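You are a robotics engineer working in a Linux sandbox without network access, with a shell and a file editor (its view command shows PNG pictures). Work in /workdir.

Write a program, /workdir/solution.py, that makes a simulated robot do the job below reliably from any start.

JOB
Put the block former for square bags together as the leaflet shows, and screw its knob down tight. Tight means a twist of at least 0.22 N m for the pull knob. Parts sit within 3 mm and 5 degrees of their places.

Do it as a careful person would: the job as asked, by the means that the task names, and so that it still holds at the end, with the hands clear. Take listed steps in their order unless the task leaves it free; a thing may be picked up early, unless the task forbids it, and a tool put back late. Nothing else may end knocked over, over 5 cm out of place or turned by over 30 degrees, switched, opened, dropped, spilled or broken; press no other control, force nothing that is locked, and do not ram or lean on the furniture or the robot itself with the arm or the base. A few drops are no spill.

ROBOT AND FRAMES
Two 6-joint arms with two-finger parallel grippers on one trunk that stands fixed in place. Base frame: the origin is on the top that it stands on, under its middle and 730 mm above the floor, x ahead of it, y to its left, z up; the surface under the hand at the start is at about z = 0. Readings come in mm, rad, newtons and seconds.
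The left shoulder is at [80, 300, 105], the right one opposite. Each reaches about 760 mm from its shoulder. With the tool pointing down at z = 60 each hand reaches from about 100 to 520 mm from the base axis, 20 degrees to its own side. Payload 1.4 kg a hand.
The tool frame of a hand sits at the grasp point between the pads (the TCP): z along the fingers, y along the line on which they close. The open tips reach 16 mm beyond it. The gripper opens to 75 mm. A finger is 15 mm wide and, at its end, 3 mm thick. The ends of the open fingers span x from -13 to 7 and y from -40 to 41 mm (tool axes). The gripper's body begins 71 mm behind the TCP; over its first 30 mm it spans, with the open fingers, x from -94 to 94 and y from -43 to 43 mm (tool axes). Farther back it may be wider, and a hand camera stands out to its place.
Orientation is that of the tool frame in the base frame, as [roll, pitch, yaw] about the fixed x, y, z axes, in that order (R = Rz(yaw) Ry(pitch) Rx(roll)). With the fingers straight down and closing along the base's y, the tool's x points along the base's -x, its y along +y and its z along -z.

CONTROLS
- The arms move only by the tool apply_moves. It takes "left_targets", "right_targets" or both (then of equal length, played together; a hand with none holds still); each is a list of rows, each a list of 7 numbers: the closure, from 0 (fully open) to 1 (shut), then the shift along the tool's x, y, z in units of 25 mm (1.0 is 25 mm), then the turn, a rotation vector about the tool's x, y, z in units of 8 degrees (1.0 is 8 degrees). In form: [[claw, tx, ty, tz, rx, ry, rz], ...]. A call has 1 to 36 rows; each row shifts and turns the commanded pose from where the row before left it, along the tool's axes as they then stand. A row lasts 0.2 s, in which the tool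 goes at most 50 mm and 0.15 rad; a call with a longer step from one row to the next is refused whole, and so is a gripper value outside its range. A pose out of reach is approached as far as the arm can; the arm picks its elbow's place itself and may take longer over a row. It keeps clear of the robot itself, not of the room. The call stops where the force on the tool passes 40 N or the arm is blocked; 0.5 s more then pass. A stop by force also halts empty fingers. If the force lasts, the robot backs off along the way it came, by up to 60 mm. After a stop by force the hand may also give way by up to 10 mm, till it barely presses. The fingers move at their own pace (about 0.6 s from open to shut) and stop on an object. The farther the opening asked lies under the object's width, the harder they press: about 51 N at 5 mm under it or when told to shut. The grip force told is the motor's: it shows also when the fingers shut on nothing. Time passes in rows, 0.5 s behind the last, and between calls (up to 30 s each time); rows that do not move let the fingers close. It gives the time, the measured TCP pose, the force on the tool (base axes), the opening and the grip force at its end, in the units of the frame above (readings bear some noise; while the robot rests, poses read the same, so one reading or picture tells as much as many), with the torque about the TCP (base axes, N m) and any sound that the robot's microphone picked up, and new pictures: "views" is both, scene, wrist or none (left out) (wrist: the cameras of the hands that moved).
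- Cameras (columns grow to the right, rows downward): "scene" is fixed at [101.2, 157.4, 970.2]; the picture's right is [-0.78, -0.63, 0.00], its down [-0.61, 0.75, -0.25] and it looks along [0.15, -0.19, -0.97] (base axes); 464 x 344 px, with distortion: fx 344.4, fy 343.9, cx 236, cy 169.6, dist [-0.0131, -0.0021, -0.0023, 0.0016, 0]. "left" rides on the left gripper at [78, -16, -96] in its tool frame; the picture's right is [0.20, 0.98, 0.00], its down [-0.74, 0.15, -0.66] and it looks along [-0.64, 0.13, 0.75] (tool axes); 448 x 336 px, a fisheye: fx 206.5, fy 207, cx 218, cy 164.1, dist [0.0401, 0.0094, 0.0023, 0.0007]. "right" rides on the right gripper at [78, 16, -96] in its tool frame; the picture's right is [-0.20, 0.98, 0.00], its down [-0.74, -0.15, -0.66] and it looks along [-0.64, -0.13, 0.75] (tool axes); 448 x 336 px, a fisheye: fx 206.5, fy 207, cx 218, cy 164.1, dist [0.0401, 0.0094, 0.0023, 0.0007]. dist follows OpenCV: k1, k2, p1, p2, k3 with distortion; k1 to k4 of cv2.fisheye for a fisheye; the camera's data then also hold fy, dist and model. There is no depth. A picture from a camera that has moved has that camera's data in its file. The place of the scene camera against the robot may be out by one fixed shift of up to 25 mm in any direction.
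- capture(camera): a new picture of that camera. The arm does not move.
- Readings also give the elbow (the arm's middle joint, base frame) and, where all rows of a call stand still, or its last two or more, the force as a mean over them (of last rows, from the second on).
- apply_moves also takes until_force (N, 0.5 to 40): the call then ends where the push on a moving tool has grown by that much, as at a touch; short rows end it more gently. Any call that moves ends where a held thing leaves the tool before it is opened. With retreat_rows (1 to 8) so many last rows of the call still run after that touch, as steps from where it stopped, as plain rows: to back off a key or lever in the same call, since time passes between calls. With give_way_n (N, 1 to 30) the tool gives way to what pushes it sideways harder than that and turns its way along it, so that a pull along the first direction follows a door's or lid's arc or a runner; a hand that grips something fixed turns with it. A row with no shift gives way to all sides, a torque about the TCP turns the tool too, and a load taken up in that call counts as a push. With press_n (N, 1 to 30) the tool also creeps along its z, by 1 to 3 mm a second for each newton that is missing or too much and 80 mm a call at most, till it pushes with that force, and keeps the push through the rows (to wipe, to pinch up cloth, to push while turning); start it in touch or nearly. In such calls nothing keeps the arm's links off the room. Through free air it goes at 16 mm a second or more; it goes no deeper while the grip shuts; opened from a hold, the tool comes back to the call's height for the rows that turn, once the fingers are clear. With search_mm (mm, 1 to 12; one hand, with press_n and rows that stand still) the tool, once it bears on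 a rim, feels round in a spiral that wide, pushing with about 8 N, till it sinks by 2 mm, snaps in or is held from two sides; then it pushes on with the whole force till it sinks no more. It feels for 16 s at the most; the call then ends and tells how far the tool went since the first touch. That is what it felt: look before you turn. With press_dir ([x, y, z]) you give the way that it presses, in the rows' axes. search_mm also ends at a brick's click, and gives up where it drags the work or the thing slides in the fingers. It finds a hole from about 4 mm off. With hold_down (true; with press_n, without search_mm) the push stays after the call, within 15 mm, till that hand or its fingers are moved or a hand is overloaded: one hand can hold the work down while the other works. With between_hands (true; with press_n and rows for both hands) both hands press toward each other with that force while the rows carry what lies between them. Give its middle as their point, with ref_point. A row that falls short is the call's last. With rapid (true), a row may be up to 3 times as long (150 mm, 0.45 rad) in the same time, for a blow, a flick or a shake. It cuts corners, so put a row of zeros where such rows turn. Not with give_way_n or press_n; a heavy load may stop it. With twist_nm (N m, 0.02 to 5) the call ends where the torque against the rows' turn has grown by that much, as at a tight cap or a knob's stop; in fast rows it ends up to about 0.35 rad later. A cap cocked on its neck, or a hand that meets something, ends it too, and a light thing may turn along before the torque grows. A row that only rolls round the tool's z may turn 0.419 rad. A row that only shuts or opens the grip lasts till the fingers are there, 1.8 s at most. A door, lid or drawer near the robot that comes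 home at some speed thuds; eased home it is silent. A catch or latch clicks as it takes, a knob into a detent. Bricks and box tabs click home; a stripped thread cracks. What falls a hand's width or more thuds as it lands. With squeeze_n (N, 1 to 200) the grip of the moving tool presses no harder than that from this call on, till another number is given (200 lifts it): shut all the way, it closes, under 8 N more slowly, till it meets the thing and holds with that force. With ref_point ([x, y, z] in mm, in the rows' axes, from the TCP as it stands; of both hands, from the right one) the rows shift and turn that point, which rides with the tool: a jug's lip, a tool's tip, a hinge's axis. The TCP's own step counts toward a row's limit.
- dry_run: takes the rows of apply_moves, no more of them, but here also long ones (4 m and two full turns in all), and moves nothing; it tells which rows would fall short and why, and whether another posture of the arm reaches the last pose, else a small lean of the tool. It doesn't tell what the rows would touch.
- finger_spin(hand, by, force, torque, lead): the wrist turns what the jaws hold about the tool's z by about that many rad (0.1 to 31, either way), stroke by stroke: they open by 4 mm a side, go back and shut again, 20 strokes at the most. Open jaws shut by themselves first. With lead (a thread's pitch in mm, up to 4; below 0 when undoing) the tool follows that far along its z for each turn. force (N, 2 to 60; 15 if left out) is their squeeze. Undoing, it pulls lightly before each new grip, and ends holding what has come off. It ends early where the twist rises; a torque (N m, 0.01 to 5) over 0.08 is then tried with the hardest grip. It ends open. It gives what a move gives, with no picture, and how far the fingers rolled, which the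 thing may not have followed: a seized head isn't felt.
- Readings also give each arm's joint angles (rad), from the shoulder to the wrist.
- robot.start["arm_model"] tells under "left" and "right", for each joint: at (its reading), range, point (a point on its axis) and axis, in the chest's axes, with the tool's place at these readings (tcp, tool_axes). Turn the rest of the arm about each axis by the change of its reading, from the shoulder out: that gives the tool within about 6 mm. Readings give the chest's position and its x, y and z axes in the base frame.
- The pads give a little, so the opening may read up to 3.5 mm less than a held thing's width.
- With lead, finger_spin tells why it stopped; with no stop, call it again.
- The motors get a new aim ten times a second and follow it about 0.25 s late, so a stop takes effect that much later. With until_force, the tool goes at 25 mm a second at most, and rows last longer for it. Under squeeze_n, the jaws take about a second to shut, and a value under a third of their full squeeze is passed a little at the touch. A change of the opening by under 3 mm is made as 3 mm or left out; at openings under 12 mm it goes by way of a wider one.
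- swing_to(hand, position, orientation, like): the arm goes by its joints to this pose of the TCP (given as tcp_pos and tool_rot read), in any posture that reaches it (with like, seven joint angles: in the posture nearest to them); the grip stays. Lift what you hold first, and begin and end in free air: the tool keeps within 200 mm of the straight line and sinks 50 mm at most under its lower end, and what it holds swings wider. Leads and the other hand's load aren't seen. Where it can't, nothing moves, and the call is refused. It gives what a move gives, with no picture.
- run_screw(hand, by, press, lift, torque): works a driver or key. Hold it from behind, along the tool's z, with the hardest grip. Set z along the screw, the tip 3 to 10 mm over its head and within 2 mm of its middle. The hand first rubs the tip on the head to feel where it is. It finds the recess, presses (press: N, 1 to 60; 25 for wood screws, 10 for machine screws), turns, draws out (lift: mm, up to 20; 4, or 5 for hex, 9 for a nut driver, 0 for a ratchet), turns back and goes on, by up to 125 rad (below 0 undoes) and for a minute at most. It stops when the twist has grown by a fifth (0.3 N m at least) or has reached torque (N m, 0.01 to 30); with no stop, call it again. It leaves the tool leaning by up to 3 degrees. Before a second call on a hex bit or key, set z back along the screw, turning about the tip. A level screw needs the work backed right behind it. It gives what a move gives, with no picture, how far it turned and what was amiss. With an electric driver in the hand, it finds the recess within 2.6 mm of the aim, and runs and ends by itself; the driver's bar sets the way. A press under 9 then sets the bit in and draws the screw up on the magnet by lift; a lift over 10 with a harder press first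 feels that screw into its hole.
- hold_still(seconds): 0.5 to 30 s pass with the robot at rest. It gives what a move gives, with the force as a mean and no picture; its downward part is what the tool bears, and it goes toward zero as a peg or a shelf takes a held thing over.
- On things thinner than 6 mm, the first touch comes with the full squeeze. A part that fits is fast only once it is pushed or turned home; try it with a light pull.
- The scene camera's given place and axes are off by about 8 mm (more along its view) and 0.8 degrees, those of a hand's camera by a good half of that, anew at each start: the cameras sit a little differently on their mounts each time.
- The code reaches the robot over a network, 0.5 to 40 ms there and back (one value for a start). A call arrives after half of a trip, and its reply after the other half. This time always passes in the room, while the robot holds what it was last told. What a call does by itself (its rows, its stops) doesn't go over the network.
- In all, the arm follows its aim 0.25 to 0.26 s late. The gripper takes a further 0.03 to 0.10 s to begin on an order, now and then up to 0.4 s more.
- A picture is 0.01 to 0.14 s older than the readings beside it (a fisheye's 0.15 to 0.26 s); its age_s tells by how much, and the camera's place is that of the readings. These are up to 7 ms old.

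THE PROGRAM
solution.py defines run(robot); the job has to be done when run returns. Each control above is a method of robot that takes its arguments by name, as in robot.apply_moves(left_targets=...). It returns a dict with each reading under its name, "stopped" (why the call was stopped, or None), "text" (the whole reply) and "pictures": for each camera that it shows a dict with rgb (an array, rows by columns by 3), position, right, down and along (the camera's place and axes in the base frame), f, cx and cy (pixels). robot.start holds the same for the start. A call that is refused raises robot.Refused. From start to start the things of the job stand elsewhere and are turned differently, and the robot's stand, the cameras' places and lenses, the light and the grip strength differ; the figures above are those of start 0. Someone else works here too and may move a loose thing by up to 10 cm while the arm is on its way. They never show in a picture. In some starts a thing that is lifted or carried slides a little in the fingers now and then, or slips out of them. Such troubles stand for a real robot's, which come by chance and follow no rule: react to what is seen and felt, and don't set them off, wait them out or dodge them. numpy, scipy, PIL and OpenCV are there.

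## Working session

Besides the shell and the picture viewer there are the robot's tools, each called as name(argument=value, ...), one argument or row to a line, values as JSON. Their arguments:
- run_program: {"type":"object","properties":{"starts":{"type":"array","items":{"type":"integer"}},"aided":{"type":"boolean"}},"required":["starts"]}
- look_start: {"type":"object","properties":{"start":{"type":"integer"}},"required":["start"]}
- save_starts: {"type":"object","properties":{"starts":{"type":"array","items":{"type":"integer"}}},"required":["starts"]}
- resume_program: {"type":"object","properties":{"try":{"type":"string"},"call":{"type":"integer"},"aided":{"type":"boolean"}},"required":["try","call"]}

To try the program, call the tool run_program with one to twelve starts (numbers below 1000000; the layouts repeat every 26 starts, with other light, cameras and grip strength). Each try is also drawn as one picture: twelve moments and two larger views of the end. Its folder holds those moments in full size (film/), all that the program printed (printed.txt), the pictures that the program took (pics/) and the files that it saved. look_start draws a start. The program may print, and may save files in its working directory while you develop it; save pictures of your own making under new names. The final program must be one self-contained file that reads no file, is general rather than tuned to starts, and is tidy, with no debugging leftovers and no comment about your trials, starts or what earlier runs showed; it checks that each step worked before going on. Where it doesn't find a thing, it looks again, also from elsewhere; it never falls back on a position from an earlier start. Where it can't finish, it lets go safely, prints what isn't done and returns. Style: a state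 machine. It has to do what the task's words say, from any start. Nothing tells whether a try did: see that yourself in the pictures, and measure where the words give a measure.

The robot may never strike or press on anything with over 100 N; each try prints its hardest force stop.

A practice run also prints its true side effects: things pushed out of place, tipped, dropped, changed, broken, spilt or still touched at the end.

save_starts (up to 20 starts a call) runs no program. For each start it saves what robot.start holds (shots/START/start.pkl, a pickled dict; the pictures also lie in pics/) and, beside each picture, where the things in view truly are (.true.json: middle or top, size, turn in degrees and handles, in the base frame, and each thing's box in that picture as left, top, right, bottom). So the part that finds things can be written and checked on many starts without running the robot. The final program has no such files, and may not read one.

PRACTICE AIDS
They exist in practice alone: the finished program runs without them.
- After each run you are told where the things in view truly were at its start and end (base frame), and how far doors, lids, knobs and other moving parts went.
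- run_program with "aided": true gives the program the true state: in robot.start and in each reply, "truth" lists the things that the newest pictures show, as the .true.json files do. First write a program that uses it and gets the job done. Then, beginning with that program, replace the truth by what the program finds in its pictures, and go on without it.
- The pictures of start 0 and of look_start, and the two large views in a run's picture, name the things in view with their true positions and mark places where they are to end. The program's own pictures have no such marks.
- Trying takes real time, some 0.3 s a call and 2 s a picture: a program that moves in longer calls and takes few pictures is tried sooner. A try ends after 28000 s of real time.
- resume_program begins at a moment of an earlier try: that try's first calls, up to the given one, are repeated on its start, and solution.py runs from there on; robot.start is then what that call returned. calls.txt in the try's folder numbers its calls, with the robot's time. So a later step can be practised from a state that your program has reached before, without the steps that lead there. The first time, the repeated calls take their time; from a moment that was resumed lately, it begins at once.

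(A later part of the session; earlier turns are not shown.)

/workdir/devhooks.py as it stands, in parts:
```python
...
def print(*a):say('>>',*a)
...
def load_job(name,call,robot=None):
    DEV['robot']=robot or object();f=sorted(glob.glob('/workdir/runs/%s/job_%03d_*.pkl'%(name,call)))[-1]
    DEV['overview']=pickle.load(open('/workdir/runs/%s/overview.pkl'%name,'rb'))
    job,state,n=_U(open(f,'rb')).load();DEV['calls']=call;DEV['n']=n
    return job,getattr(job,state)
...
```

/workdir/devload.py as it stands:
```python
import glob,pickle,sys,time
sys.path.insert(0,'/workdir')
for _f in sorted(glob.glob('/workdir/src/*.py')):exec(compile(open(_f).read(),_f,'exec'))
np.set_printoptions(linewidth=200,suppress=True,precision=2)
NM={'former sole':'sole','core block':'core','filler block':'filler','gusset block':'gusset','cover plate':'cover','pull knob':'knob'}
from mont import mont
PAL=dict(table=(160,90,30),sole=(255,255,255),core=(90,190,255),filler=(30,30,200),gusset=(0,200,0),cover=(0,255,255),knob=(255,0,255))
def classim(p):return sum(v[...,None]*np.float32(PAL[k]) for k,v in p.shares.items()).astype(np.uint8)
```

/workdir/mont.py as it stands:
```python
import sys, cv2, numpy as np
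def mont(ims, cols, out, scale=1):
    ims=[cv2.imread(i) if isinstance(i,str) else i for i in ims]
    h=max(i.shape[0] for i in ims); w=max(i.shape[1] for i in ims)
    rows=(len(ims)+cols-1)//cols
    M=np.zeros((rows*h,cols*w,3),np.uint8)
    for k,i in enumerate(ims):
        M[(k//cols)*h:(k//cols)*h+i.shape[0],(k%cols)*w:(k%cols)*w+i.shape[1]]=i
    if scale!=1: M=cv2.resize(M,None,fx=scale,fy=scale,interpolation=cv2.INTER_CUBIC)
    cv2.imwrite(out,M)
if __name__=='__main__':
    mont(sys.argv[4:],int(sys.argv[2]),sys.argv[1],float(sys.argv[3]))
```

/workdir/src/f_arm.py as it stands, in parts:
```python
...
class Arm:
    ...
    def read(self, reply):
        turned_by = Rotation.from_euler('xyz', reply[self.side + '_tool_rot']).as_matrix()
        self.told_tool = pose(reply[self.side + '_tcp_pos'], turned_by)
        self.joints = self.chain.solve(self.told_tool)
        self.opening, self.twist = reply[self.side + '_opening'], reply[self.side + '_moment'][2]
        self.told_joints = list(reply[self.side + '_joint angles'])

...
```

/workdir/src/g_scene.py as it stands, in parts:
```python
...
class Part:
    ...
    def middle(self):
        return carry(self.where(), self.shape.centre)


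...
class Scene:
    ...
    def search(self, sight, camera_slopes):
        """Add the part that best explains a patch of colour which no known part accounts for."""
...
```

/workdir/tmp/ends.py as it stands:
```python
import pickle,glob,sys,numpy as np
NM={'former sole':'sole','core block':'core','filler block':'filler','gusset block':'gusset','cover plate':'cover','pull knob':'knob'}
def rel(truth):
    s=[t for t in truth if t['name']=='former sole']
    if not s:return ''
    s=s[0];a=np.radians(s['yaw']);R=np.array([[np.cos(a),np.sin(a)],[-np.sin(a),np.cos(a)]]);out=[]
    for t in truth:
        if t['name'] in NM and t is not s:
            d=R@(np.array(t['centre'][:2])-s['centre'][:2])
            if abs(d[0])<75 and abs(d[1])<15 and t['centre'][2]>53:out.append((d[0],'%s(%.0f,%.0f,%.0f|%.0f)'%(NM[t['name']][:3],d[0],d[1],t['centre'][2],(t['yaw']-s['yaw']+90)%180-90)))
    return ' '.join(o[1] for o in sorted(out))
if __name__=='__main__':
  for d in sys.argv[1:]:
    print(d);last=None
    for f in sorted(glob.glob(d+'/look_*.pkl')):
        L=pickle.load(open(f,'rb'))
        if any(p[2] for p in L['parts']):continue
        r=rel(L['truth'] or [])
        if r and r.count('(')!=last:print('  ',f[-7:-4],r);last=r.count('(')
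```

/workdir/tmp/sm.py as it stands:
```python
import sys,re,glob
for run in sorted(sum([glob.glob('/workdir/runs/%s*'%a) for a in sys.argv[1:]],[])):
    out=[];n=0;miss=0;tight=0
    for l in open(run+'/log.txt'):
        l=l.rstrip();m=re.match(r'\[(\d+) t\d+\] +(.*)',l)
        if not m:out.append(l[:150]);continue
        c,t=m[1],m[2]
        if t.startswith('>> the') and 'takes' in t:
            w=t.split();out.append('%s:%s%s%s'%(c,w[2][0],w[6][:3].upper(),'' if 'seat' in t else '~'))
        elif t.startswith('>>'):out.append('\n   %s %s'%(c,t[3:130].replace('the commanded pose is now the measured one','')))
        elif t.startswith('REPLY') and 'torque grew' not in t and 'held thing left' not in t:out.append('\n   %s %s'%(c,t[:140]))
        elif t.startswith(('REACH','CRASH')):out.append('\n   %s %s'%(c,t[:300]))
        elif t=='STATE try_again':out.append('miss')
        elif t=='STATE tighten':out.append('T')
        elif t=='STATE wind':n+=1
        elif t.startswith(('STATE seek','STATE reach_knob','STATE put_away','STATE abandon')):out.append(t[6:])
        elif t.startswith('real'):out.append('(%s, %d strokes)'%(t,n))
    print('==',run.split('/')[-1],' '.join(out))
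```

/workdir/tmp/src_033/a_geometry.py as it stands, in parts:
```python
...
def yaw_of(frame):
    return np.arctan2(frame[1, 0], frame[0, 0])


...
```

run_program(
  starts=[114,115,116,117,118,119,120,121,122,123,124,125],
  aided=true,
)

```text
start 114: the program ran to its end; ended at 37 s after 14 calls; force stops 0; side effects: none; picture: runs/036_start114/film.png
truly, at the start (base frame, mm): former sole middle [253.0, 30.0, 63.0], turned 70.0 degrees; core block middle [190.0, 113.0, 50.0], turned -149.0 degrees; filler block middle [456.0, 280.0, 50.0], turned 11.0 degrees; gusset block middle [104.0, -82.0, 50.0], turned 155.0 degrees; filler block middle [161.0, -125.0, 50.0], turned -6.0 degrees; gusset block middle [45.0, 137.0, 50.0], turned 1.0 degrees; cover plate middle [337.0, -119.0, 6.0], turned -160.0 degrees; pull knob middle [216.0, 384.0, 18.0], turned -173.0 degrees; leaflet middle [462.0, -261.0, 133.0], turned -134.0 degrees
truly, at the end (base frame, mm): former sole middle [253.0, 30.0, 63.0], turned 70.0 degrees; core block middle [190.0, 113.0, 50.0], turned -149.0 degrees; filler block middle [456.0, 280.0, 50.0], turned 11.0 degrees; gusset block middle [104.0, -82.0, 50.0], turned 155.0 degrees; filler block middle [161.0, -125.0, 50.0], turned -6.0 degrees; gusset block middle [45.0, 137.0, 50.0], turned 1.0 degrees; cover plate middle [337.0, -119.0, 6.0], turned -160.0 degrees; leaflet middle [462.0, -261.0, 133.0], turned -134.0 degrees

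start 115: the program ran to its end; ended at 892 s after 447 calls; force stops 0; side effects: none; picture: runs/036_start115/film.png
truly, at the start (base frame, mm): former sole middle [309.0, 120.0, 63.0], turned 24.0 degrees; core block middle [259.0, 245.0, 50.0], turned -177.0 degrees; filler block middle [350.0, 259.0, 50.0], turned -50.0 degrees; gusset block middle [430.0, 12.0, 50.0], turned -45.0 degrees; filler block middle [523.0, -271.0, 50.0], turned -45.0 degrees; gusset block middle [336.0, 19.0, 50.0], turned 10.0 degrees; cover plate middle [146.0, -135.0, 6.0], turned 164.0 degrees; pull knob middle [160.0, 315.0, 18.0], turned 104.0 degrees; leaflet middle [625.0, 25.0, 133.0], turned -88.0 degrees; banded white bag stack middle [660.0, 610.0, 19.0], turned 2.0 degrees
truly, at the end (base frame, mm): former sole middle [218.0, 17.0, 63.0], turned -91.0 degrees; core block middle [218.0, 18.0, 56.0], turned 88.0 degrees; filler block middle [217.0, -17.0, 56.0], turned -92.0 degrees; gusset block middle [487.0, -74.0, 13.0], turned 179.0 degrees; filler block middle [219.0, 53.0, 56.0], turned 89.0 degrees; gusset block middle [216.0, -38.0, 56.0], turned -92.0 degrees; cover plate middle [146.0, -135.0, 6.0], turned 163.0 degrees; pull knob middle [160.0, 315.0, 18.0], turned 104.0 degrees

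start 116: the program ran to its end; ended at 692 s after 289 calls; force stops 0; side effects: bf core was dropped, not set down; picture: runs/036_start116/film.png
truly, at the start (base frame, mm): former sole middle [332.0, 498.0, 63.0], turned 119.0 degrees; core block middle [338.0, 153.0, 50.0], turned 17.0 degrees; filler block middle [538.0, 319.0, 50.0], turned 16.0 degrees; gusset block middle [373.0, 239.0, 50.0], turned -52.0 degrees; filler block middle [254.0, 48.0, 50.0], turned -129.0 degrees; gusset block middle [428.0, 116.0, 50.0], turned -172.0 degrees; cover plate middle [232.0, 304.0, 6.0], turned 110.0 degrees; pull knob middle [421.0, 307.0, 18.0], turned 83.0 degrees; leaflet middle [609.0, 39.0, 133.0], turned -131.0 degrees
truly, at the end (base frame, mm): former sole middle [153.0, -57.0, 63.0], turned -92.0 degrees; core block middle [70.0, -47.0, 25.0], turned -30.0 degrees; filler block middle [538.0, 319.0, 50.0], turned 16.0 degrees; gusset block middle [373.0, 239.0, 50.0], turned -52.0 degrees; filler block middle [357.0, 20.0, 50.0], turned -30.0 degrees; gusset block middle [428.0, 116.0, 50.0], turned -172.0 degrees; cover plate middle [232.0, 304.0, 6.0], turned 110.0 degrees; pull knob middle [421.0, 307.0, 18.0], turned 83.0 degrees

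start 117: the program ran to its end; ended at 1874 s after 797 calls; force stops 0; side effects: none; picture: runs/036_start117/film.png
truly, at the start (base frame, mm): former sole middle [224.0, 202.0, 63.0], turned -9.0 degrees; core block middle [229.0, 64.0, 50.0], turned 8.0 degrees; filler block middle [227.0, -70.0, 50.0], turned 60.0 degrees; gusset block middle [309.0, 352.0, 50.0], turned 0.0 degrees; filler block middle [324.0, 13.0, 50.0], turned -16.0 degrees; gusset block middle [207.0, -225.0, 50.0], turned 83.0 degrees; cover plate middle [396.0, -210.0, 6.0], turned -142.0 degrees; pull knob middle [454.0, 173.0, 18.0], turned 53.0 degrees; leaflet middle [653.0, -45.0, 133.0], turned -93.0 degrees; banded white bag stack middle [660.0, 510.0, 19.0], turned 2.0 degrees
truly, at the end (base frame, mm): former sole middle [162.0, 47.0, 63.0], turned -104.0 degrees; core block middle [162.0, 47.0, 56.0], turned 75.0 degrees; filler block middle [171.0, 81.0, 56.0], turned 75.0 degrees; gusset block middle [148.0, -7.0, 56.0], turned -105.0 degrees; filler block middle [154.0, 13.0, 56.0], turned -105.0 degrees; gusset block middle [176.0, 101.0, 56.0], turned 75.0 degrees; cover plate middle [162.0, 47.0, 112.0], turned -105.0 degrees; pull knob middle [162.0, 47.0, 135.0], turned -174.0 degrees

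start 118: the program ran to its end; ended at 1433 s after 746 calls; force stops 0; side effects: bf cheek1 was dropped, not set down; picture: runs/036_start118/film.png
truly, at the start (base frame, mm): former sole middle [461.0, 54.0, 63.0], turned 147.0 degrees; core block middle [180.0, 87.0, 50.0], turned -122.0 degrees; filler block middle [319.0, 144.0, 50.0], turned 142.0 degrees; gusset block middle [315.0, 341.0, 50.0], turned -117.0 degrees; filler block middle [201.0, -15.0, 50.0], turned 45.0 degrees; gusset block middle [198.0, -145.0, 50.0], turned 153.0 degrees; cover plate middle [319.0, -147.0, 6.0], turned 43.0 degrees; pull knob middle [531.0, 214.0, 18.0], turned 10.0 degrees; leaflet middle [482.0, -241.0, 133.0], turned -134.0 degrees
truly, at the end (base frame, mm): former sole middle [313.0, 44.0, 63.0], turned 88.0 degrees; core block middle [313.0, 44.0, 56.0], turned -92.0 degrees; filler block middle [314.0, 79.0, 56.0], turned 88.0 degrees; gusset block middle [315.0, 100.0, 56.0], turned 88.0 degrees; filler block middle [311.0, 9.0, 56.0], turned -92.0 degrees; gusset block middle [311.0, -12.0, 56.0], turned -92.0 degrees; cover plate middle [313.0, 43.0, 112.0], turned 87.0 degrees; pull knob middle [313.0, 44.0, 135.0], turned -167.0 degrees; leaflet middle [482.0, -241.0, 133.0], turned -134.0 degrees

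start 119: the program ran to its end; ended at 368 s after 141 calls; force stops 0; side effects: none; picture: runs/036_start119/film.png
truly, at the start (base frame, mm): former sole middle [393.0, 11.0, 63.0], turned -53.0 degrees; core block middle [220.0, 221.0, 50.0], turned -160.0 degrees; filler block middle [362.0, 155.0, 50.0], turned 90.0 degrees; gusset block middle [283.0, 72.0, 50.0], turned 6.0 degrees; filler block middle [259.0, -192.0, 50.0], turned 166.0 degrees; gusset block middle [220.0, -56.0, 50.0], turned 16.0 degrees; cover plate middle [399.0, -174.0, 6.0], turned 81.0 degrees; pull knob middle [327.0, 227.0, 18.0], turned 77.0 degrees; leaflet middle [594.0, 53.0, 133.0], turned -87.0 degrees; banded white bag stack middle [610.0, 560.0, 19.0], turned 2.0 degrees
truly, at the end (base frame, mm): former sole middle [159.0, 77.0, 63.0], turned -106.0 degrees; core block middle [82.0, 92.0, 25.0], turned 123.0 degrees; filler block middle [362.0, 155.0, 50.0], turned 90.0 degrees; gusset block middle [283.0, 72.0, 50.0], turned 6.0 degrees; filler block middle [259.0, -192.0, 50.0], turned 166.0 degrees; gusset block middle [220.0, -56.0, 50.0], turned 16.0 degrees; cover plate middle [399.0, -174.0, 6.0], turned 81.0 degrees; pull knob middle [327.0, 227.0, 18.0], turned 77.0 degrees

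start 120: the program ran to its end; ended at 1312 s after 703 calls; force stops 0; side effects: none; picture: runs/036_start120/film.png
truly, at the start (base frame, mm): former sole middle [545.0, 316.0, 63.0], turned 36.0 degrees; core block middle [485.0, 432.0, 50.0], turned 74.0 degrees; filler block middle [281.0, 232.0, 50.0], turned 32.0 degrees; gusset block middle [398.0, 287.0, 50.0], turned 102.0 degrees; filler block middle [364.0, -24.0, 50.0], turned 107.0 degrees; gusset block middle [275.0, 112.0, 50.0], turned 80.0 degrees; cover plate middle [111.0, -159.0, 6.0], turned -64.0 degrees; pull knob middle [470.0, -27.0, 18.0], turned -45.0 degrees; leaflet middle [597.0, -132.0, 133.0], turned -133.0 degrees
truly, at the end (base frame, mm): former sole middle [211.0, -35.0, 63.0], turned -68.0 degrees; core block middle [211.0, -36.0, 56.0], turned -68.0 degrees; filler block middle [224.0, -70.0, 56.0], turned -69.0 degrees; gusset block middle [232.0, -90.0, 56.0], turned -69.0 degrees; filler block middle [197.0, -3.0, 56.0], turned 112.0 degrees; gusset block middle [189.0, 16.0, 56.0], turned 112.0 degrees; cover plate middle [211.0, -36.0, 112.0], turned -68.0 degrees; pull knob middle [211.0, -35.0, 135.0], turned 164.0 degrees

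start 121: the program ran to its end; ended at 1075 s after 493 calls; force stops 0; side effects: none; picture: runs/036_start121/film.png
truly, at the start (base frame, mm): former sole middle [466.0, 254.0, 63.0], turned 25.0 degrees; core block middle [307.0, 192.0, 50.0], turned 180.0 degrees; filler block middle [581.0, 317.0, 50.0], turned 112.0 degrees; gusset block middle [485.0, 85.0, 50.0], turned 41.0 degrees; filler block middle [385.0, 122.0, 50.0], turned 135.0 degrees; gusset block middle [128.0, -38.0, 50.0], turned -108.0 degrees; cover plate middle [142.0, 56.0, 6.0], turned -46.0 degrees; pull knob middle [399.0, 356.0, 18.0], turned 113.0 degrees; leaflet middle [598.0, -34.0, 133.0], turned -139.0 degrees
truly, at the end (base frame, mm): former sole middle [282.0, 45.0, 63.0], turned -59.0 degrees; core block middle [282.0, 46.0, 56.0], turned -58.0 degrees; filler block middle [301.0, 16.0, 56.0], turned -58.0 degrees; gusset block middle [458.0, 75.0, 13.0], turned 122.0 degrees; filler block middle [263.0, 75.0, 56.0], turned 122.0 degrees; gusset block middle [312.0, -2.0, 56.0], turned -58.0 degrees; cover plate middle [142.0, 56.0, 6.0], turned -46.0 degrees; pull knob middle [399.0, 356.0, 18.0], turned 113.0 degrees

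start 122: the program ran to its end; ended at 1217 s after 463 calls; force stops 0; side effects: bf plate was dropped, not set down; bf core was dropped, not set down; bf filler1 was dropped, not set down; picture: runs/036_start122/film.png
truly, at the start (base frame, mm): former sole middle [185.0, 40.0, 63.0], turned -103.0 degrees; core block middle [283.0, 173.0, 50.0], turned 82.0 degrees; filler block middle [436.0, 235.0, 50.0], turned -133.0 degrees; gusset block middle [299.0, 351.0, 50.0], turned 158.0 degrees; filler block middle [303.0, 82.0, 50.0], turned -48.0 degrees; gusset block middle [437.0, 89.0, 50.0], turned -19.0 degrees; cover plate middle [406.0, -38.0, 6.0], turned 102.0 degrees; pull knob middle [170.0, 268.0, 18.0], turned 98.0 degrees; leaflet middle [636.0, 202.0, 133.0], turned -97.0 degrees
truly, at the end (base frame, mm): former sole middle [233.0, -27.0, 63.0], turned -46.0 degrees; filler block middle [209.0, -2.0, 56.0], turned 135.0 degrees; gusset block middle [299.0, 351.0, 50.0], turned 158.0 degrees; filler block middle [429.0, 27.0, 26.0], turned -175.0 degrees; cover plate middle [397.0, -32.0, 6.0], turned 95.0 degrees; pull knob middle [170.0, 268.0, 18.0], turned 98.0 degrees

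start 123: the program ran to its end; ended at 810 s after 325 calls; force stops 0; side effects: none; picture: runs/036_start123/film.png
truly, at the start (base frame, mm): former sole middle [319.0, 239.0, 63.0], turned -12.0 degrees; core block middle [461.0, 322.0, 50.0], turned 179.0 degrees; filler block middle [478.0, 178.0, 50.0], turned 82.0 degrees; gusset block middle [697.0, 346.0, 50.0], turned -127.0 degrees; filler block middle [280.0, 119.0, 50.0], turned -51.0 degrees; gusset block middle [368.0, 139.0, 50.0], turned 131.0 degrees; cover plate middle [95.0, 115.0, 6.0], turned 26.0 degrees; pull knob middle [369.0, 525.0, 18.0], turned 68.0 degrees; leaflet middle [622.0, 56.0, 133.0], turned -144.0 degrees
truly, at the end (base frame, mm): former sole middle [231.0, -26.0, 63.0], turned -44.0 degrees; core block middle [232.0, -26.0, 56.0], turned 137.0 degrees; filler block middle [207.0, -2.0, 56.0], turned 137.0 degrees; gusset block middle [697.0, 346.0, 50.0], turned -127.0 degrees; filler block middle [219.0, 131.0, 22.0], turned 61.0 degrees; gusset block middle [368.0, 139.0, 50.0], turned 131.0 degrees; cover plate middle [95.0, 115.0, 6.0], turned 26.0 degrees; pull knob middle [369.0, 525.0, 18.0], turned 68.0 degrees

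start 124: the program ran to its end; ended at 1693 s after 764 calls; force stops 0; side effects: none; picture: runs/036_start124/film.png
truly, at the start (base frame, mm): former sole middle [119.0, 73.0, 63.0], turned 102.0 degrees; core block middle [359.0, -10.0, 50.0], turned -132.0 degrees; filler block middle [300.0, 505.0, 50.0], turned 113.0 degrees; gusset block middle [265.0, 322.0, 50.0], turned 134.0 degrees; filler block middle [249.0, -162.0, 50.0], turned -79.0 degrees; gusset block middle [299.0, 124.0, 50.0], turned -101.0 degrees; cover plate middle [62.0, -109.0, 6.0], turned 1.0 degrees; pull knob middle [400.0, 84.0, 18.0], turned -43.0 degrees; leaflet middle [595.0, 115.0, 133.0], turned -94.0 degrees; banded white bag stack middle [610.0, 660.0, 19.0], turned 2.0 degrees
truly, at the end (base frame, mm): former sole middle [210.0, 0.0, 63.0], turned 100.0 degrees; core block middle [210.0, 0.0, 56.0], turned 100.0 degrees; filler block middle [203.0, 34.0, 56.0], turned 100.0 degrees; gusset block middle [199.0, 55.0, 56.0], turned 100.0 degrees; filler block middle [216.0, -34.0, 56.0], turned -80.0 degrees; gusset block middle [220.0, -55.0, 56.0], turned -80.0 degrees; cover plate middle [210.0, 1.0, 112.0], turned 100.0 degrees; pull knob middle [210.0, 0.0, 135.0], turned -36.0 degrees

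start 125: the program ran to its end; ended at 1361 s after 729 calls; force stops 0; side effects: none; picture: runs/036_start125/film.png
truly, at the start (base frame, mm): former sole middle [385.0, 196.0, 63.0], turned -1.0 degrees; core block middle [356.0, -32.0, 50.0], turned 96.0 degrees; filler block middle [155.0, 72.0, 50.0], turned -84.0 degrees; gusset block middle [128.0, -79.0, 50.0], turned -168.0 degrees; filler block middle [469.0, -258.0, 50.0], turned -20.0 degrees; gusset block middle [264.0, -350.0, 50.0], turned 31.0 degrees; cover plate middle [292.0, -147.0, 6.0], turned -32.0 degrees; pull knob middle [301.0, 59.0, 18.0], turned 155.0 degrees; leaflet middle [622.0, -58.0, 133.0], turned -89.0 degrees; banded white bag stack middle [660.0, 510.0, 19.0], turned 2.0 degrees
truly, at the end (base frame, mm): former sole middle [210.0, 17.0, 63.0], turned -82.0 degrees; core block middle [210.0, 18.0, 56.0], turned -83.0 degrees; filler block middle [214.0, -17.0, 56.0], turned -83.0 degrees; gusset block middle [217.0, -38.0, 56.0], turned -83.0 degrees; filler block middle [205.0, 53.0, 56.0], turned 96.0 degrees; gusset block middle [203.0, 74.0, 56.0], turned 96.0 degrees; cover plate middle [210.0, 17.0, 112.0], turned -83.0 degrees; pull knob middle [210.0, 17.0, 135.0], turned 112.0 degrees
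```

```bash
cd /workdir && export OMP_NUM_THREADS=1; cut -c1-330 runs/036_start114/log.txt | head -12; python3 tmp/sm.py 036_start115 036_start119 036_start123 036_start121| grep -v "stopped: dropped\|: dropped\|slipped out" | cut -c1-200 | awk '{k=$0; sub(/^ *[0-9]+/,"",k); if(k!=p)print; p=k}' | head -70
```

```text
[0 t0] STATE survey
[12 t20]   FORGET gusset [ 616. -733.   50.] None
[12 t20] STATE look_around
[14 t37] STATE plan
[14 t37] STATE seek
[14 t37] STATE plan
[14 t37] STATE seek
[14 t37] STATE plan
[14 t37] STATE seek
[14 t37] STATE plan
[14 t37] >> a sole is nowhere to be found
[14 t37] STATE finish
== 036_start115 37:lSOL 61:lCOR 103:lFIL 144:rFIL 196:lGUS 
   212 REPLY apply_moves None ['heard: thud'] 
   212 INJECTED drop of gusset at [451.  13. 217.] 
   236 INJECTED drop of gusset at [302. -42. 164.] 
   261 INJECTED drop of gusset at [287. -71. 141.] 
   314 REPLY apply_moves None ['heard: thud'] 
   314 INJECTED drop of gusset at [202.  74. 202.] 
   390 plan: the gusset cannot be taken seek 
   436 Not done: the second gusset is not in place; the cover is not in place; the knob is not in place; the knob is not screwed down  (real 1225 s cpu 193, 0 strokes)
== 036_start119 39:lSOL 63:lCOR 
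   78 REPLY apply_moves None ['heard: thud'] 
   78 INJECTED drop of core at [215. 163. 225.] 
   91 plan: the core cannot be taken seek 
   139 Not done: the core is not in place; the first filler is not in place; the second filler is not in place; the first gusset is no (real 685 s cpu 157, 0 strokes)
== 036_start121 
   7 the left camera could not be checked against the fingers 39:lSOL 63:lCOR 
   78 REPLY apply_moves None ['heard: thud'] 
   78 INJECTED drop of core at [323. 104. 202.] 
   376 INJECTED drop of gusset at [468. 115. 158.] 
   408 INJECTED drop of gusset at [367.  61. 122.] 
   422 plan: the gusset cannot be taken seek 
   482 Not done: the second gusset is not in place; the cover is not in place; the knob is not in place; the knob is not screwed down  (real 1486 s cpu 307, 0 strokes)
== 036_start123 39:lSOL 63:lCOR 107:lFIL 
   122 REPLY apply_moves None ['heard: thud'] 
   122 INJECTED drop of filler at [296.   9. 181.] 
   320 a filler is nowhere to be found 
   321 Not done: the first filler is not in place; the first gusset is not in place; the second gusset is not in place; the cover is n (real 1040 s cpu 170, 0 strokes)
```

```bash
cd /workdir && export OMP_NUM_THREADS=1; cat > tmp/x.py <<'E'
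exec(open('/workdir/devload.py').read());exec(open('/workdir/devhooks.py').read())
def say(*a):pass
P=builtins.print
job,st=load_job('036_start114',12);sc=job.scene
P(sc.leaflet[:2,3],yaw_of(sc.leaflet)/DEG,sc.wall[:2,3],yaw_of(sc.wall)/DEG,sc.cluttered.mean())
for p in sc.parts:P(p.kind,p.seat,p.middle().round(),round(yaw_of(p.frame)/DEG))
for a in job.rig.arms:P(a.errors[MOUNT],a.cast)
E
python3 tmp/x.py; ls runs/036_start114/pics/*.png | head -20; python3 mont.py tmp/m.png 4 0.8 $(ls runs/036_start114/pics/*.png | head -7)
```

```text
[ 228. -724.] -34.8000000000001 [ 375.47 -594.9 ] -48.8000000000001 0.2310625
filler None [454. 292.  50.] 11
cover None [ 337. -114.    6.] 21
[4.17 0.13 2.74 0.   0.   0.01] [-0.08  0.02  0.23]
[-3.21  1.35  3.64  0.    0.01  0.01] [ 0.13 -0.1   0.84]
runs/036_start114/pics/000_left.png
runs/036_start114/pics/000_right.png
runs/036_start114/pics/000_scene.png
runs/036_start114/pics/005_left.png
runs/036_start114/pics/007_left.png
runs/036_start114/pics/011_right.png
runs/036_start114/pics/013_right.png
```

View /workdir/tmp/m.png

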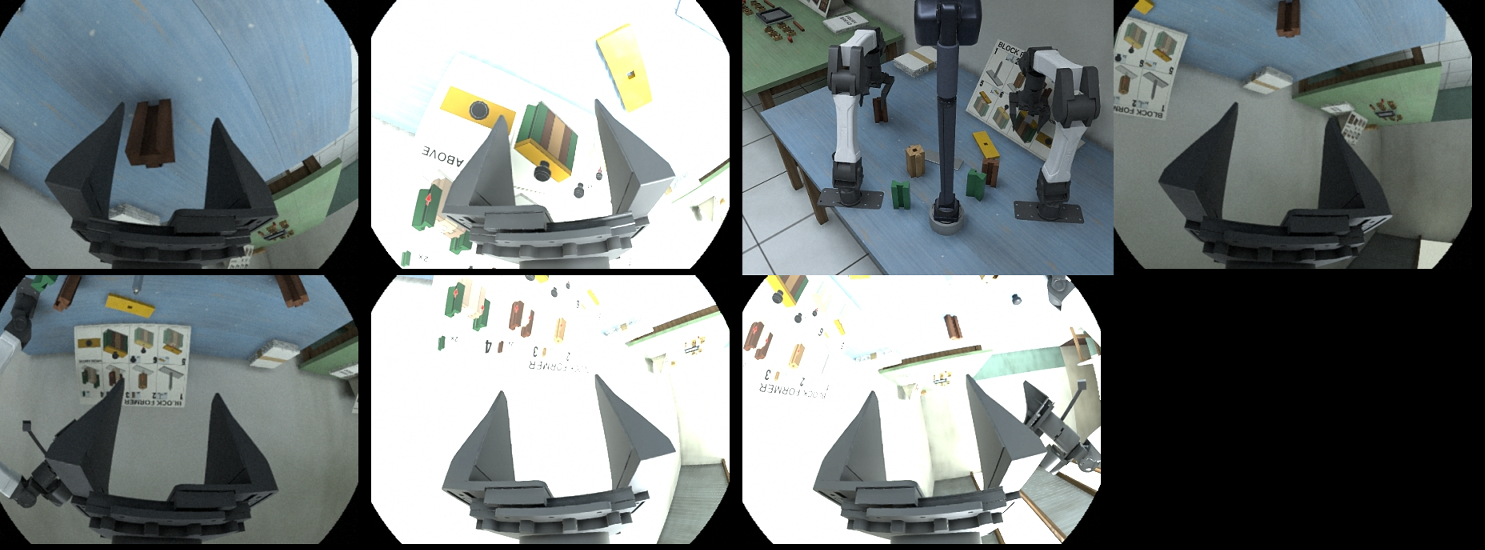

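```bash
cd /workdir && export OMP_NUM_THREADS=1; sed -n 1,75p src/d_vision.py; cat > tmp/expo.py <<'E'
import glob,cv2,numpy as np,re
S={}
for f in glob.glob('runs/*/pics/000_left.png')+glob.glob('shots/*/pics/*left.png')+glob.glob('pics/*left.png'):
    m=re.search(r'(?:start|shots/)(\d+)',f)
    if m and int(m[1]) not in S:
        try:S[int(m[1])]=[ (lambda im:(np.median(im[20:130,100:350].max(2)),(im[20:130,100:350].min(2)>250).mean(),np.median(im[270:300,170:280].max(2))))(cv2.imread(f.replace('left',s))) for s in('left','right')]
        except Exception as e:pass
print(len(S));A=np.array(list(S.values()));print(np.percentile(A[...,0],[0,1,5,25,50,75,95,99,100]),np.percentile(A[...,2],[0,1,5,25,50,75,95,99,100]))
for k in sorted(S):
    if max(S[k][0][1],S[k][1][1])>0.02 or k%26==10:print(k,k%26,np.round(S[k],2).tolist())
E
python3 tmp/expo.py
```

```text
# ----------------------------------------------------------------------------
# Pictures, and fitting a shape's edges to them
# ----------------------------------------------------------------------------
# Mean and spread of redness, blueness and brightness, once the camera's cast is taken out
COLOURS = {'table': ((-0.13, 0.10, 4.72), (0.035, 0.028, 0.3)), 'sole': ((0.0, -0.01, 4.9), (0.025, 0.04, 0.3)),
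           'core': ((0.20, -0.32, 4.4), (0.04, 0.06, 0.4)), 'filler': ((0.31, -0.21, 3.8), (0.07, 0.07, 0.42)),
           'gusset': ((-0.48, -0.27, 4.0), (0.12, 0.1, 0.45)), 'cover': ((0.22, -1.05, 4.6), (0.05, 0.22, 0.4)),
           'knob': ((-0.03, 0.03, 3.6), (0.06, 0.05, 0.42))}


def hues_of(rgb):
    red, green, blue = np.log(cv2.GaussianBlur(rgb.astype(np.float32), (0, 0), 0.6) + 6).transpose(2, 0, 1)
    return np.stack([red - green, blue - green, (red + green + blue) / 3], -1)


def colour_cast(rgb):
    """How a camera's colours are off, judged by the blue table top, which has to be in the picture."""
    hues = hues_of(rgb).reshape(-1, 3)
    hues = hues[(hues[:, 2] > np.median(hues[:, 2]) - 0.3) & (hues[:, 1] > -0.08)]
    blueness = hues[:, 1] - hues[:, 0]
    table = hues[np.abs(blueness - np.percentile(blueness, 88) + 0.02) < 0.07]
    return np.median(table, axis=0) - COLOURS['table'][0]


def colour_shares(hues):
    """For each known colour, how likely each pixel is to show it."""
    odds = {name: (1 + (((hues - np.float32(mean)) / np.float32(spread)) ** 2).sum(-1) / 5) ** -4 / np.prod(spread)
            for name, (mean, spread) in COLOURS.items()}
    total = sum(odds.values()) + 0.5
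    return {name: (value / total).astype(np.float32) for name, value in odds.items()}


class Picture:
    def __init__(self, data, cast):
        rgb = data['rgb'].astype(np.float32)
        self.height, self.width = rgb.shape[:2]
        self.focal = np.array([data['f'], data.get('fy', data['f'])])
        self.middle = np.array([data['cx'], data['cy']])
        self.lens = np.array(data.get('dist', [0.0] * 5))
        self.fisheye = data.get('model') == 'fisheye'
        u, _, v = np.linalg.svd(np.array([data['right'], data['down'], data['along']]).T)
        self.told_pose = pose(data['position'], u @ v)
        unlit = (cv2.blur(rgb.max(2), (3, 3)) < 9).astype(np.uint8)
        rows, columns = np.indices(unlit.shape)
        unlit[np.hypot(columns - self.middle[0], rows - self.middle[1]) < 0.45 * self.width] = 0
        unlit *= self.fisheye
        self.usable = self.open_view = cv2.erode(1 - unlit, np.ones((7, 7), np.uint8), borderValue=0) > 0
        self.pixel_rays = self.rays(np.stack([columns, rows], -1))
        self.shares = colour_shares(hues_of(rgb) - np.float32(cast))
        grey = rgb.mean(2, keepdims=True)
        self.tones = np.concatenate([grey, 1.5 * (rgb - grey)], 2) * np.float32(np.exp(-cast[2]))

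    def camera(self):
        return self.told_pose

    def project(self, points):
        """Pixels of points given in the camera's frame."""
        k = self.lens
        if self.fisheye:
            aside = np.maximum(np.hypot(points[..., 0], points[..., 1]), 1e-9)
            angle = np.minimum(np.arctan2(aside, points[..., 2]), 1.7)
            a2 = angle * angle
            bent = angle * (1 + a2 * (k[0] + a2 * (k[1] + a2 * (k[2] + a2 * k[3]))))
            return points[..., :2] * (bent / aside)[..., None] * self.focal + self.middle
        flat = points[..., :2] / np.maximum(points[..., 2:], 1e-3)
        r2 = np.minimum((flat * flat).sum(-1, keepdims=True), 1.5)
        return flat * (1 + r2 * (k[0] + r2 * k[1])) * self.focal + self.middle

    def rays(self, pixels):
        """Unit rays through pixels, in the camera's frame."""
        flat = (np.asarray(pixels, float) - self.middle) / self.focal
        bent = np.maximum(np.linalg.norm(flat, axis=-1), 1e-9)
        k, size = self.lens, bent
        for _ in range(8):
            a2 = size * size
121
[ 94.   109.   120.05 134.25 145.   157.   176.95 200.   255.  ] [ 29.    30.    35.    41.25  47.    51.    58.95 122.59 180.  ]
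4 4 [[128.0, 0.0, 30.0], [145.0, 0.08, 44.5]]
10 10 [[167.0, 0.0, 51.0], [142.0, 0.0, 40.0]]
30 4 [[153.0, 0.0, 39.0], [146.0, 0.08, 38.0]]
36 10 [[152.0, 0.0, 41.0], [200.0, 0.0, 123.0]]
62 10 [[153.0, 0.0, 43.0], [146.0, 0.0, 40.0]]
88 10 [[159.0, 0.0, 48.0], [158.0, 0.0, 44.0]]
114 10 [[164.0, 0.0, 39.0], [255.0, 0.76, 122.0]]
```

```bash
cd /workdir && export OMP_NUM_THREADS=1; ls -d runs/*start36 shots/36 shots/10 runs/*start10 runs/*start62 runs/*start88 2>/dev/null; ls shots | tr '\n' ' '; python3 mont.py tmp/m.png 4 0.8 $(ls shots/36/pics/*right.png shots/10/pics/*right.png 2>/dev/null| head -2) runs/032_start88/pics/000_right.png runs/036_start114/pics/000_right.png; cat runs/036_start114/pics/000_right.json | cut -c1-600
```

```text
runs/028_start62
runs/032_start88
shots/10
shots/36
0 1 10 11 12 13 14 15 16 17 18 19 2 20 21 22 23 24 25 26 27 28 29 3 30 31 32 33 34 35 36 37 38 39 4 5 6 7 8 9 {"position": [222.4, -227.6, 223.7], "right": [0.1994, 0.9799, 0.0021], "down": [0.7482, -0.1537, 0.6455], "along": [0.6329, -0.1272, -0.7638], "f": 206.5, "cx": 218.0, "cy": 164.1, "fy": 207.0, "dist": [0.0401, 0.0094, 0.0023, 0.0007], "model": "fisheye", "age_s": 0.207}
```

View /workdir/tmp/m.png

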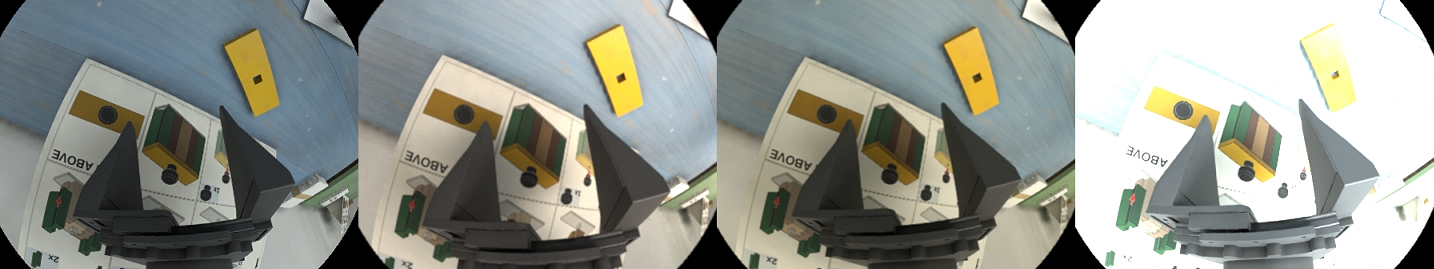

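save_starts(
  starts=[140,166,192,218,244,270,296,322,348,374,400,426,452,478,504,530,556,582,608,634],
)

```text
shots/140: start.pkl, pics/000_scene.true.json, pics/000_right.true.json, pics/000_left.true.json
shots/166: start.pkl, pics/000_scene.true.json, pics/000_right.true.json, pics/000_left.true.json
shots/192: start.pkl, pics/000_scene.true.json, pics/000_right.true.json, pics/000_left.true.json
shots/218: start.pkl, pics/000_scene.true.json, pics/000_right.true.json, pics/000_left.true.json
shots/244: start.pkl, pics/000_scene.true.json, pics/000_right.true.json, pics/000_left.true.json
shots/270: start.pkl, pics/000_scene.true.json, pics/000_right.true.json, pics/000_left.true.json
shots/296: start.pkl, pics/000_scene.true.json, pics/000_right.true.json, pics/000_left.true.json
shots/322: start.pkl, pics/000_scene.true.json, pics/000_right.true.json, pics/000_left.true.json
shots/348: start.pkl, pics/000_scene.true.json, pics/000_right.true.json, pics/000_left.true.json
shots/374: start.pkl, pics/000_scene.true.json, pics/000_right.true.json, pics/000_left.true.json
shots/400: start.pkl, pics/000_scene.true.json, pics/000_right.true.json, pics/000_left.true.json
shots/426: start.pkl, pics/000_scene.true.json, pics/000_right.true.json, pics/000_left.true.json
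shots/452: start.pkl, pics/000_scene.true.json, pics/000_right.true.json, pics/000_left.true.json
shots/478: start.pkl, pics/000_scene.true.json, pics/000_right.true.json, pics/000_left.true.json
shots/504: start.pkl, pics/000_scene.true.json, pics/000_right.true.json, pics/000_left.true.json
shots/530: start.pkl, pics/000_scene.true.json, pics/000_right.true.json, pics/000_left.true.json
shots/556: start.pkl, pics/000_scene.true.json, pics/000_right.true.json, pics/000_left.true.json
shots/582: start.pkl, pics/000_scene.true.json, pics/000_right.true.json, pics/000_left.true.json
shots/608: start.pkl, pics/000_scene.true.json, pics/000_right.true.json, pics/000_left.true.json
shots/634: start.pkl, pics/000_scene.true.json, pics/000_right.true.json, pics/000_left.true.json
```

```bash
cd /workdir && export OMP_NUM_THREADS=1; python3 tmp/expo.py | tail -26
```

```text
10 10 [[167.0, 0.0, 51.0], [142.0, 0.0, 40.0]]
30 4 [[153.0, 0.0, 39.0], [146.0, 0.08, 38.0]]
36 10 [[152.0, 0.0, 41.0], [200.0, 0.0, 123.0]]
62 10 [[153.0, 0.0, 43.0], [146.0, 0.0, 40.0]]
88 10 [[159.0, 0.0, 48.0], [158.0, 0.0, 44.0]]
114 10 [[164.0, 0.0, 39.0], [255.0, 0.76, 122.0]]
140 10 [[146.0, 0.0, 38.0], [152.0, 0.0, 38.0]]
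166 10 [[197.0, 0.0, 59.0], [180.0, 0.0, 49.0]]
192 10 [[129.0, 0.0, 30.0], [144.0, 0.0, 39.0]]
218 10 [[147.0, 0.0, 46.0], [141.0, 0.0, 35.0]]
244 10 [[180.0, 0.0, 48.0], [161.0, 0.0, 42.0]]
270 10 [[157.0, 0.0, 53.0], [152.0, 0.0, 99.0]]
296 10 [[166.0, 0.0, 49.0], [174.0, 0.0, 42.0]]
322 10 [[162.0, 0.0, 40.0], [149.0, 0.0, 42.0]]
348 10 [[158.0, 0.0, 50.0], [146.0, 0.0, 43.0]]
374 10 [[168.0, 0.0, 58.0], [146.0, 0.0, 41.0]]
400 10 [[152.0, 0.0, 41.0], [132.0, 0.0, 34.0]]
426 10 [[160.0, 0.0, 44.0], [156.0, 0.0, 43.0]]
452 10 [[192.0, 0.0, 56.0], [164.0, 0.0, 44.0]]
478 10 [[167.0, 0.0, 47.0], [145.0, 0.0, 42.0]]
504 10 [[156.0, 0.0, 48.0], [175.0, 0.0, 49.0]]
530 10 [[149.0, 0.0, 42.0], [152.0, 0.0, 37.0]]
556 10 [[175.0, 0.0, 56.0], [168.0, 0.0, 43.0]]
582 10 [[171.0, 0.0, 50.0], [156.0, 0.0, 43.0]]
608 10 [[173.0, 0.0, 57.0], [188.0, 0.0, 60.0]]
634 10 [[179.0, 0.0, 58.0], [138.0, 0.0, 40.0]]
```

```bash
cd /workdir && export OMP_NUM_THREADS=1; for r in 115 121 119 116 123 122; do ls runs/036_start$r/film | tail -1; done; python3 mont.py tmp/m.png 3 0.62 $(for r in 115 121 119 116 123 122; do ls runs/036_start$r/film/* | sort | sed -n 12p; done); ls runs/036_start115/film; python3 tmp/sm.py 036_start116 036_start122 | grep -v "stopped: dropped\|: dropped\|slipped out\|thud" | cut -c1-200 | awk '{k=$0; sub(/^ *[0-9]+/,"",k); if(k!=p)print; p=k}' | head -50
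```

```text
11_892s.png
11_1075s.png
11_368s.png
11_692s.png
11_810s.png
11_1217s.png
00_0s.png
01_44s.png
02_72s.png
03_111s.png
04_165s.png
05_208s.png
06_288s.png
07_355s.png
08_493s.png
09_686s.png
10_768s.png
11_892s.png
== 036_start116 33:lSOL 
   49 INJECTED drop of sole at [375. 364. 185.] 
   96 INJECTED drop of core at [307.  97. 228.] 
   175 INJECTED drop of core at [219.  15. 164.] 
   229 INJECTED drop of core at [145.  71. 227.] 
   236 plan: the core cannot be taken seek 
   281 Not done: the core is not in place; the first filler is not in place; the second filler is not in place; the first gusset is no (real 1015 s cpu 194, 0 strokes)
== 036_start122 39:lSOL 
   54 INJECTED drop of sole at [219. -14. 124.] 
   102 INJECTED drop of core at [295. 128. 203.] 
   274 INJECTED drop of filler at [298. -11. 188.] 
   295 grasp: the cover is no longer seen 307:rCOV~ 
   322 INJECTED drop of cover at [387.  -2. 174.] 
   452 a filler is nowhere to be found 
   453 Not done: the second filler is not in place; the first gusset is not in place; the second gusset is not in place; the cover is  (real 1556 s cpu 353, 0 strokes)
```

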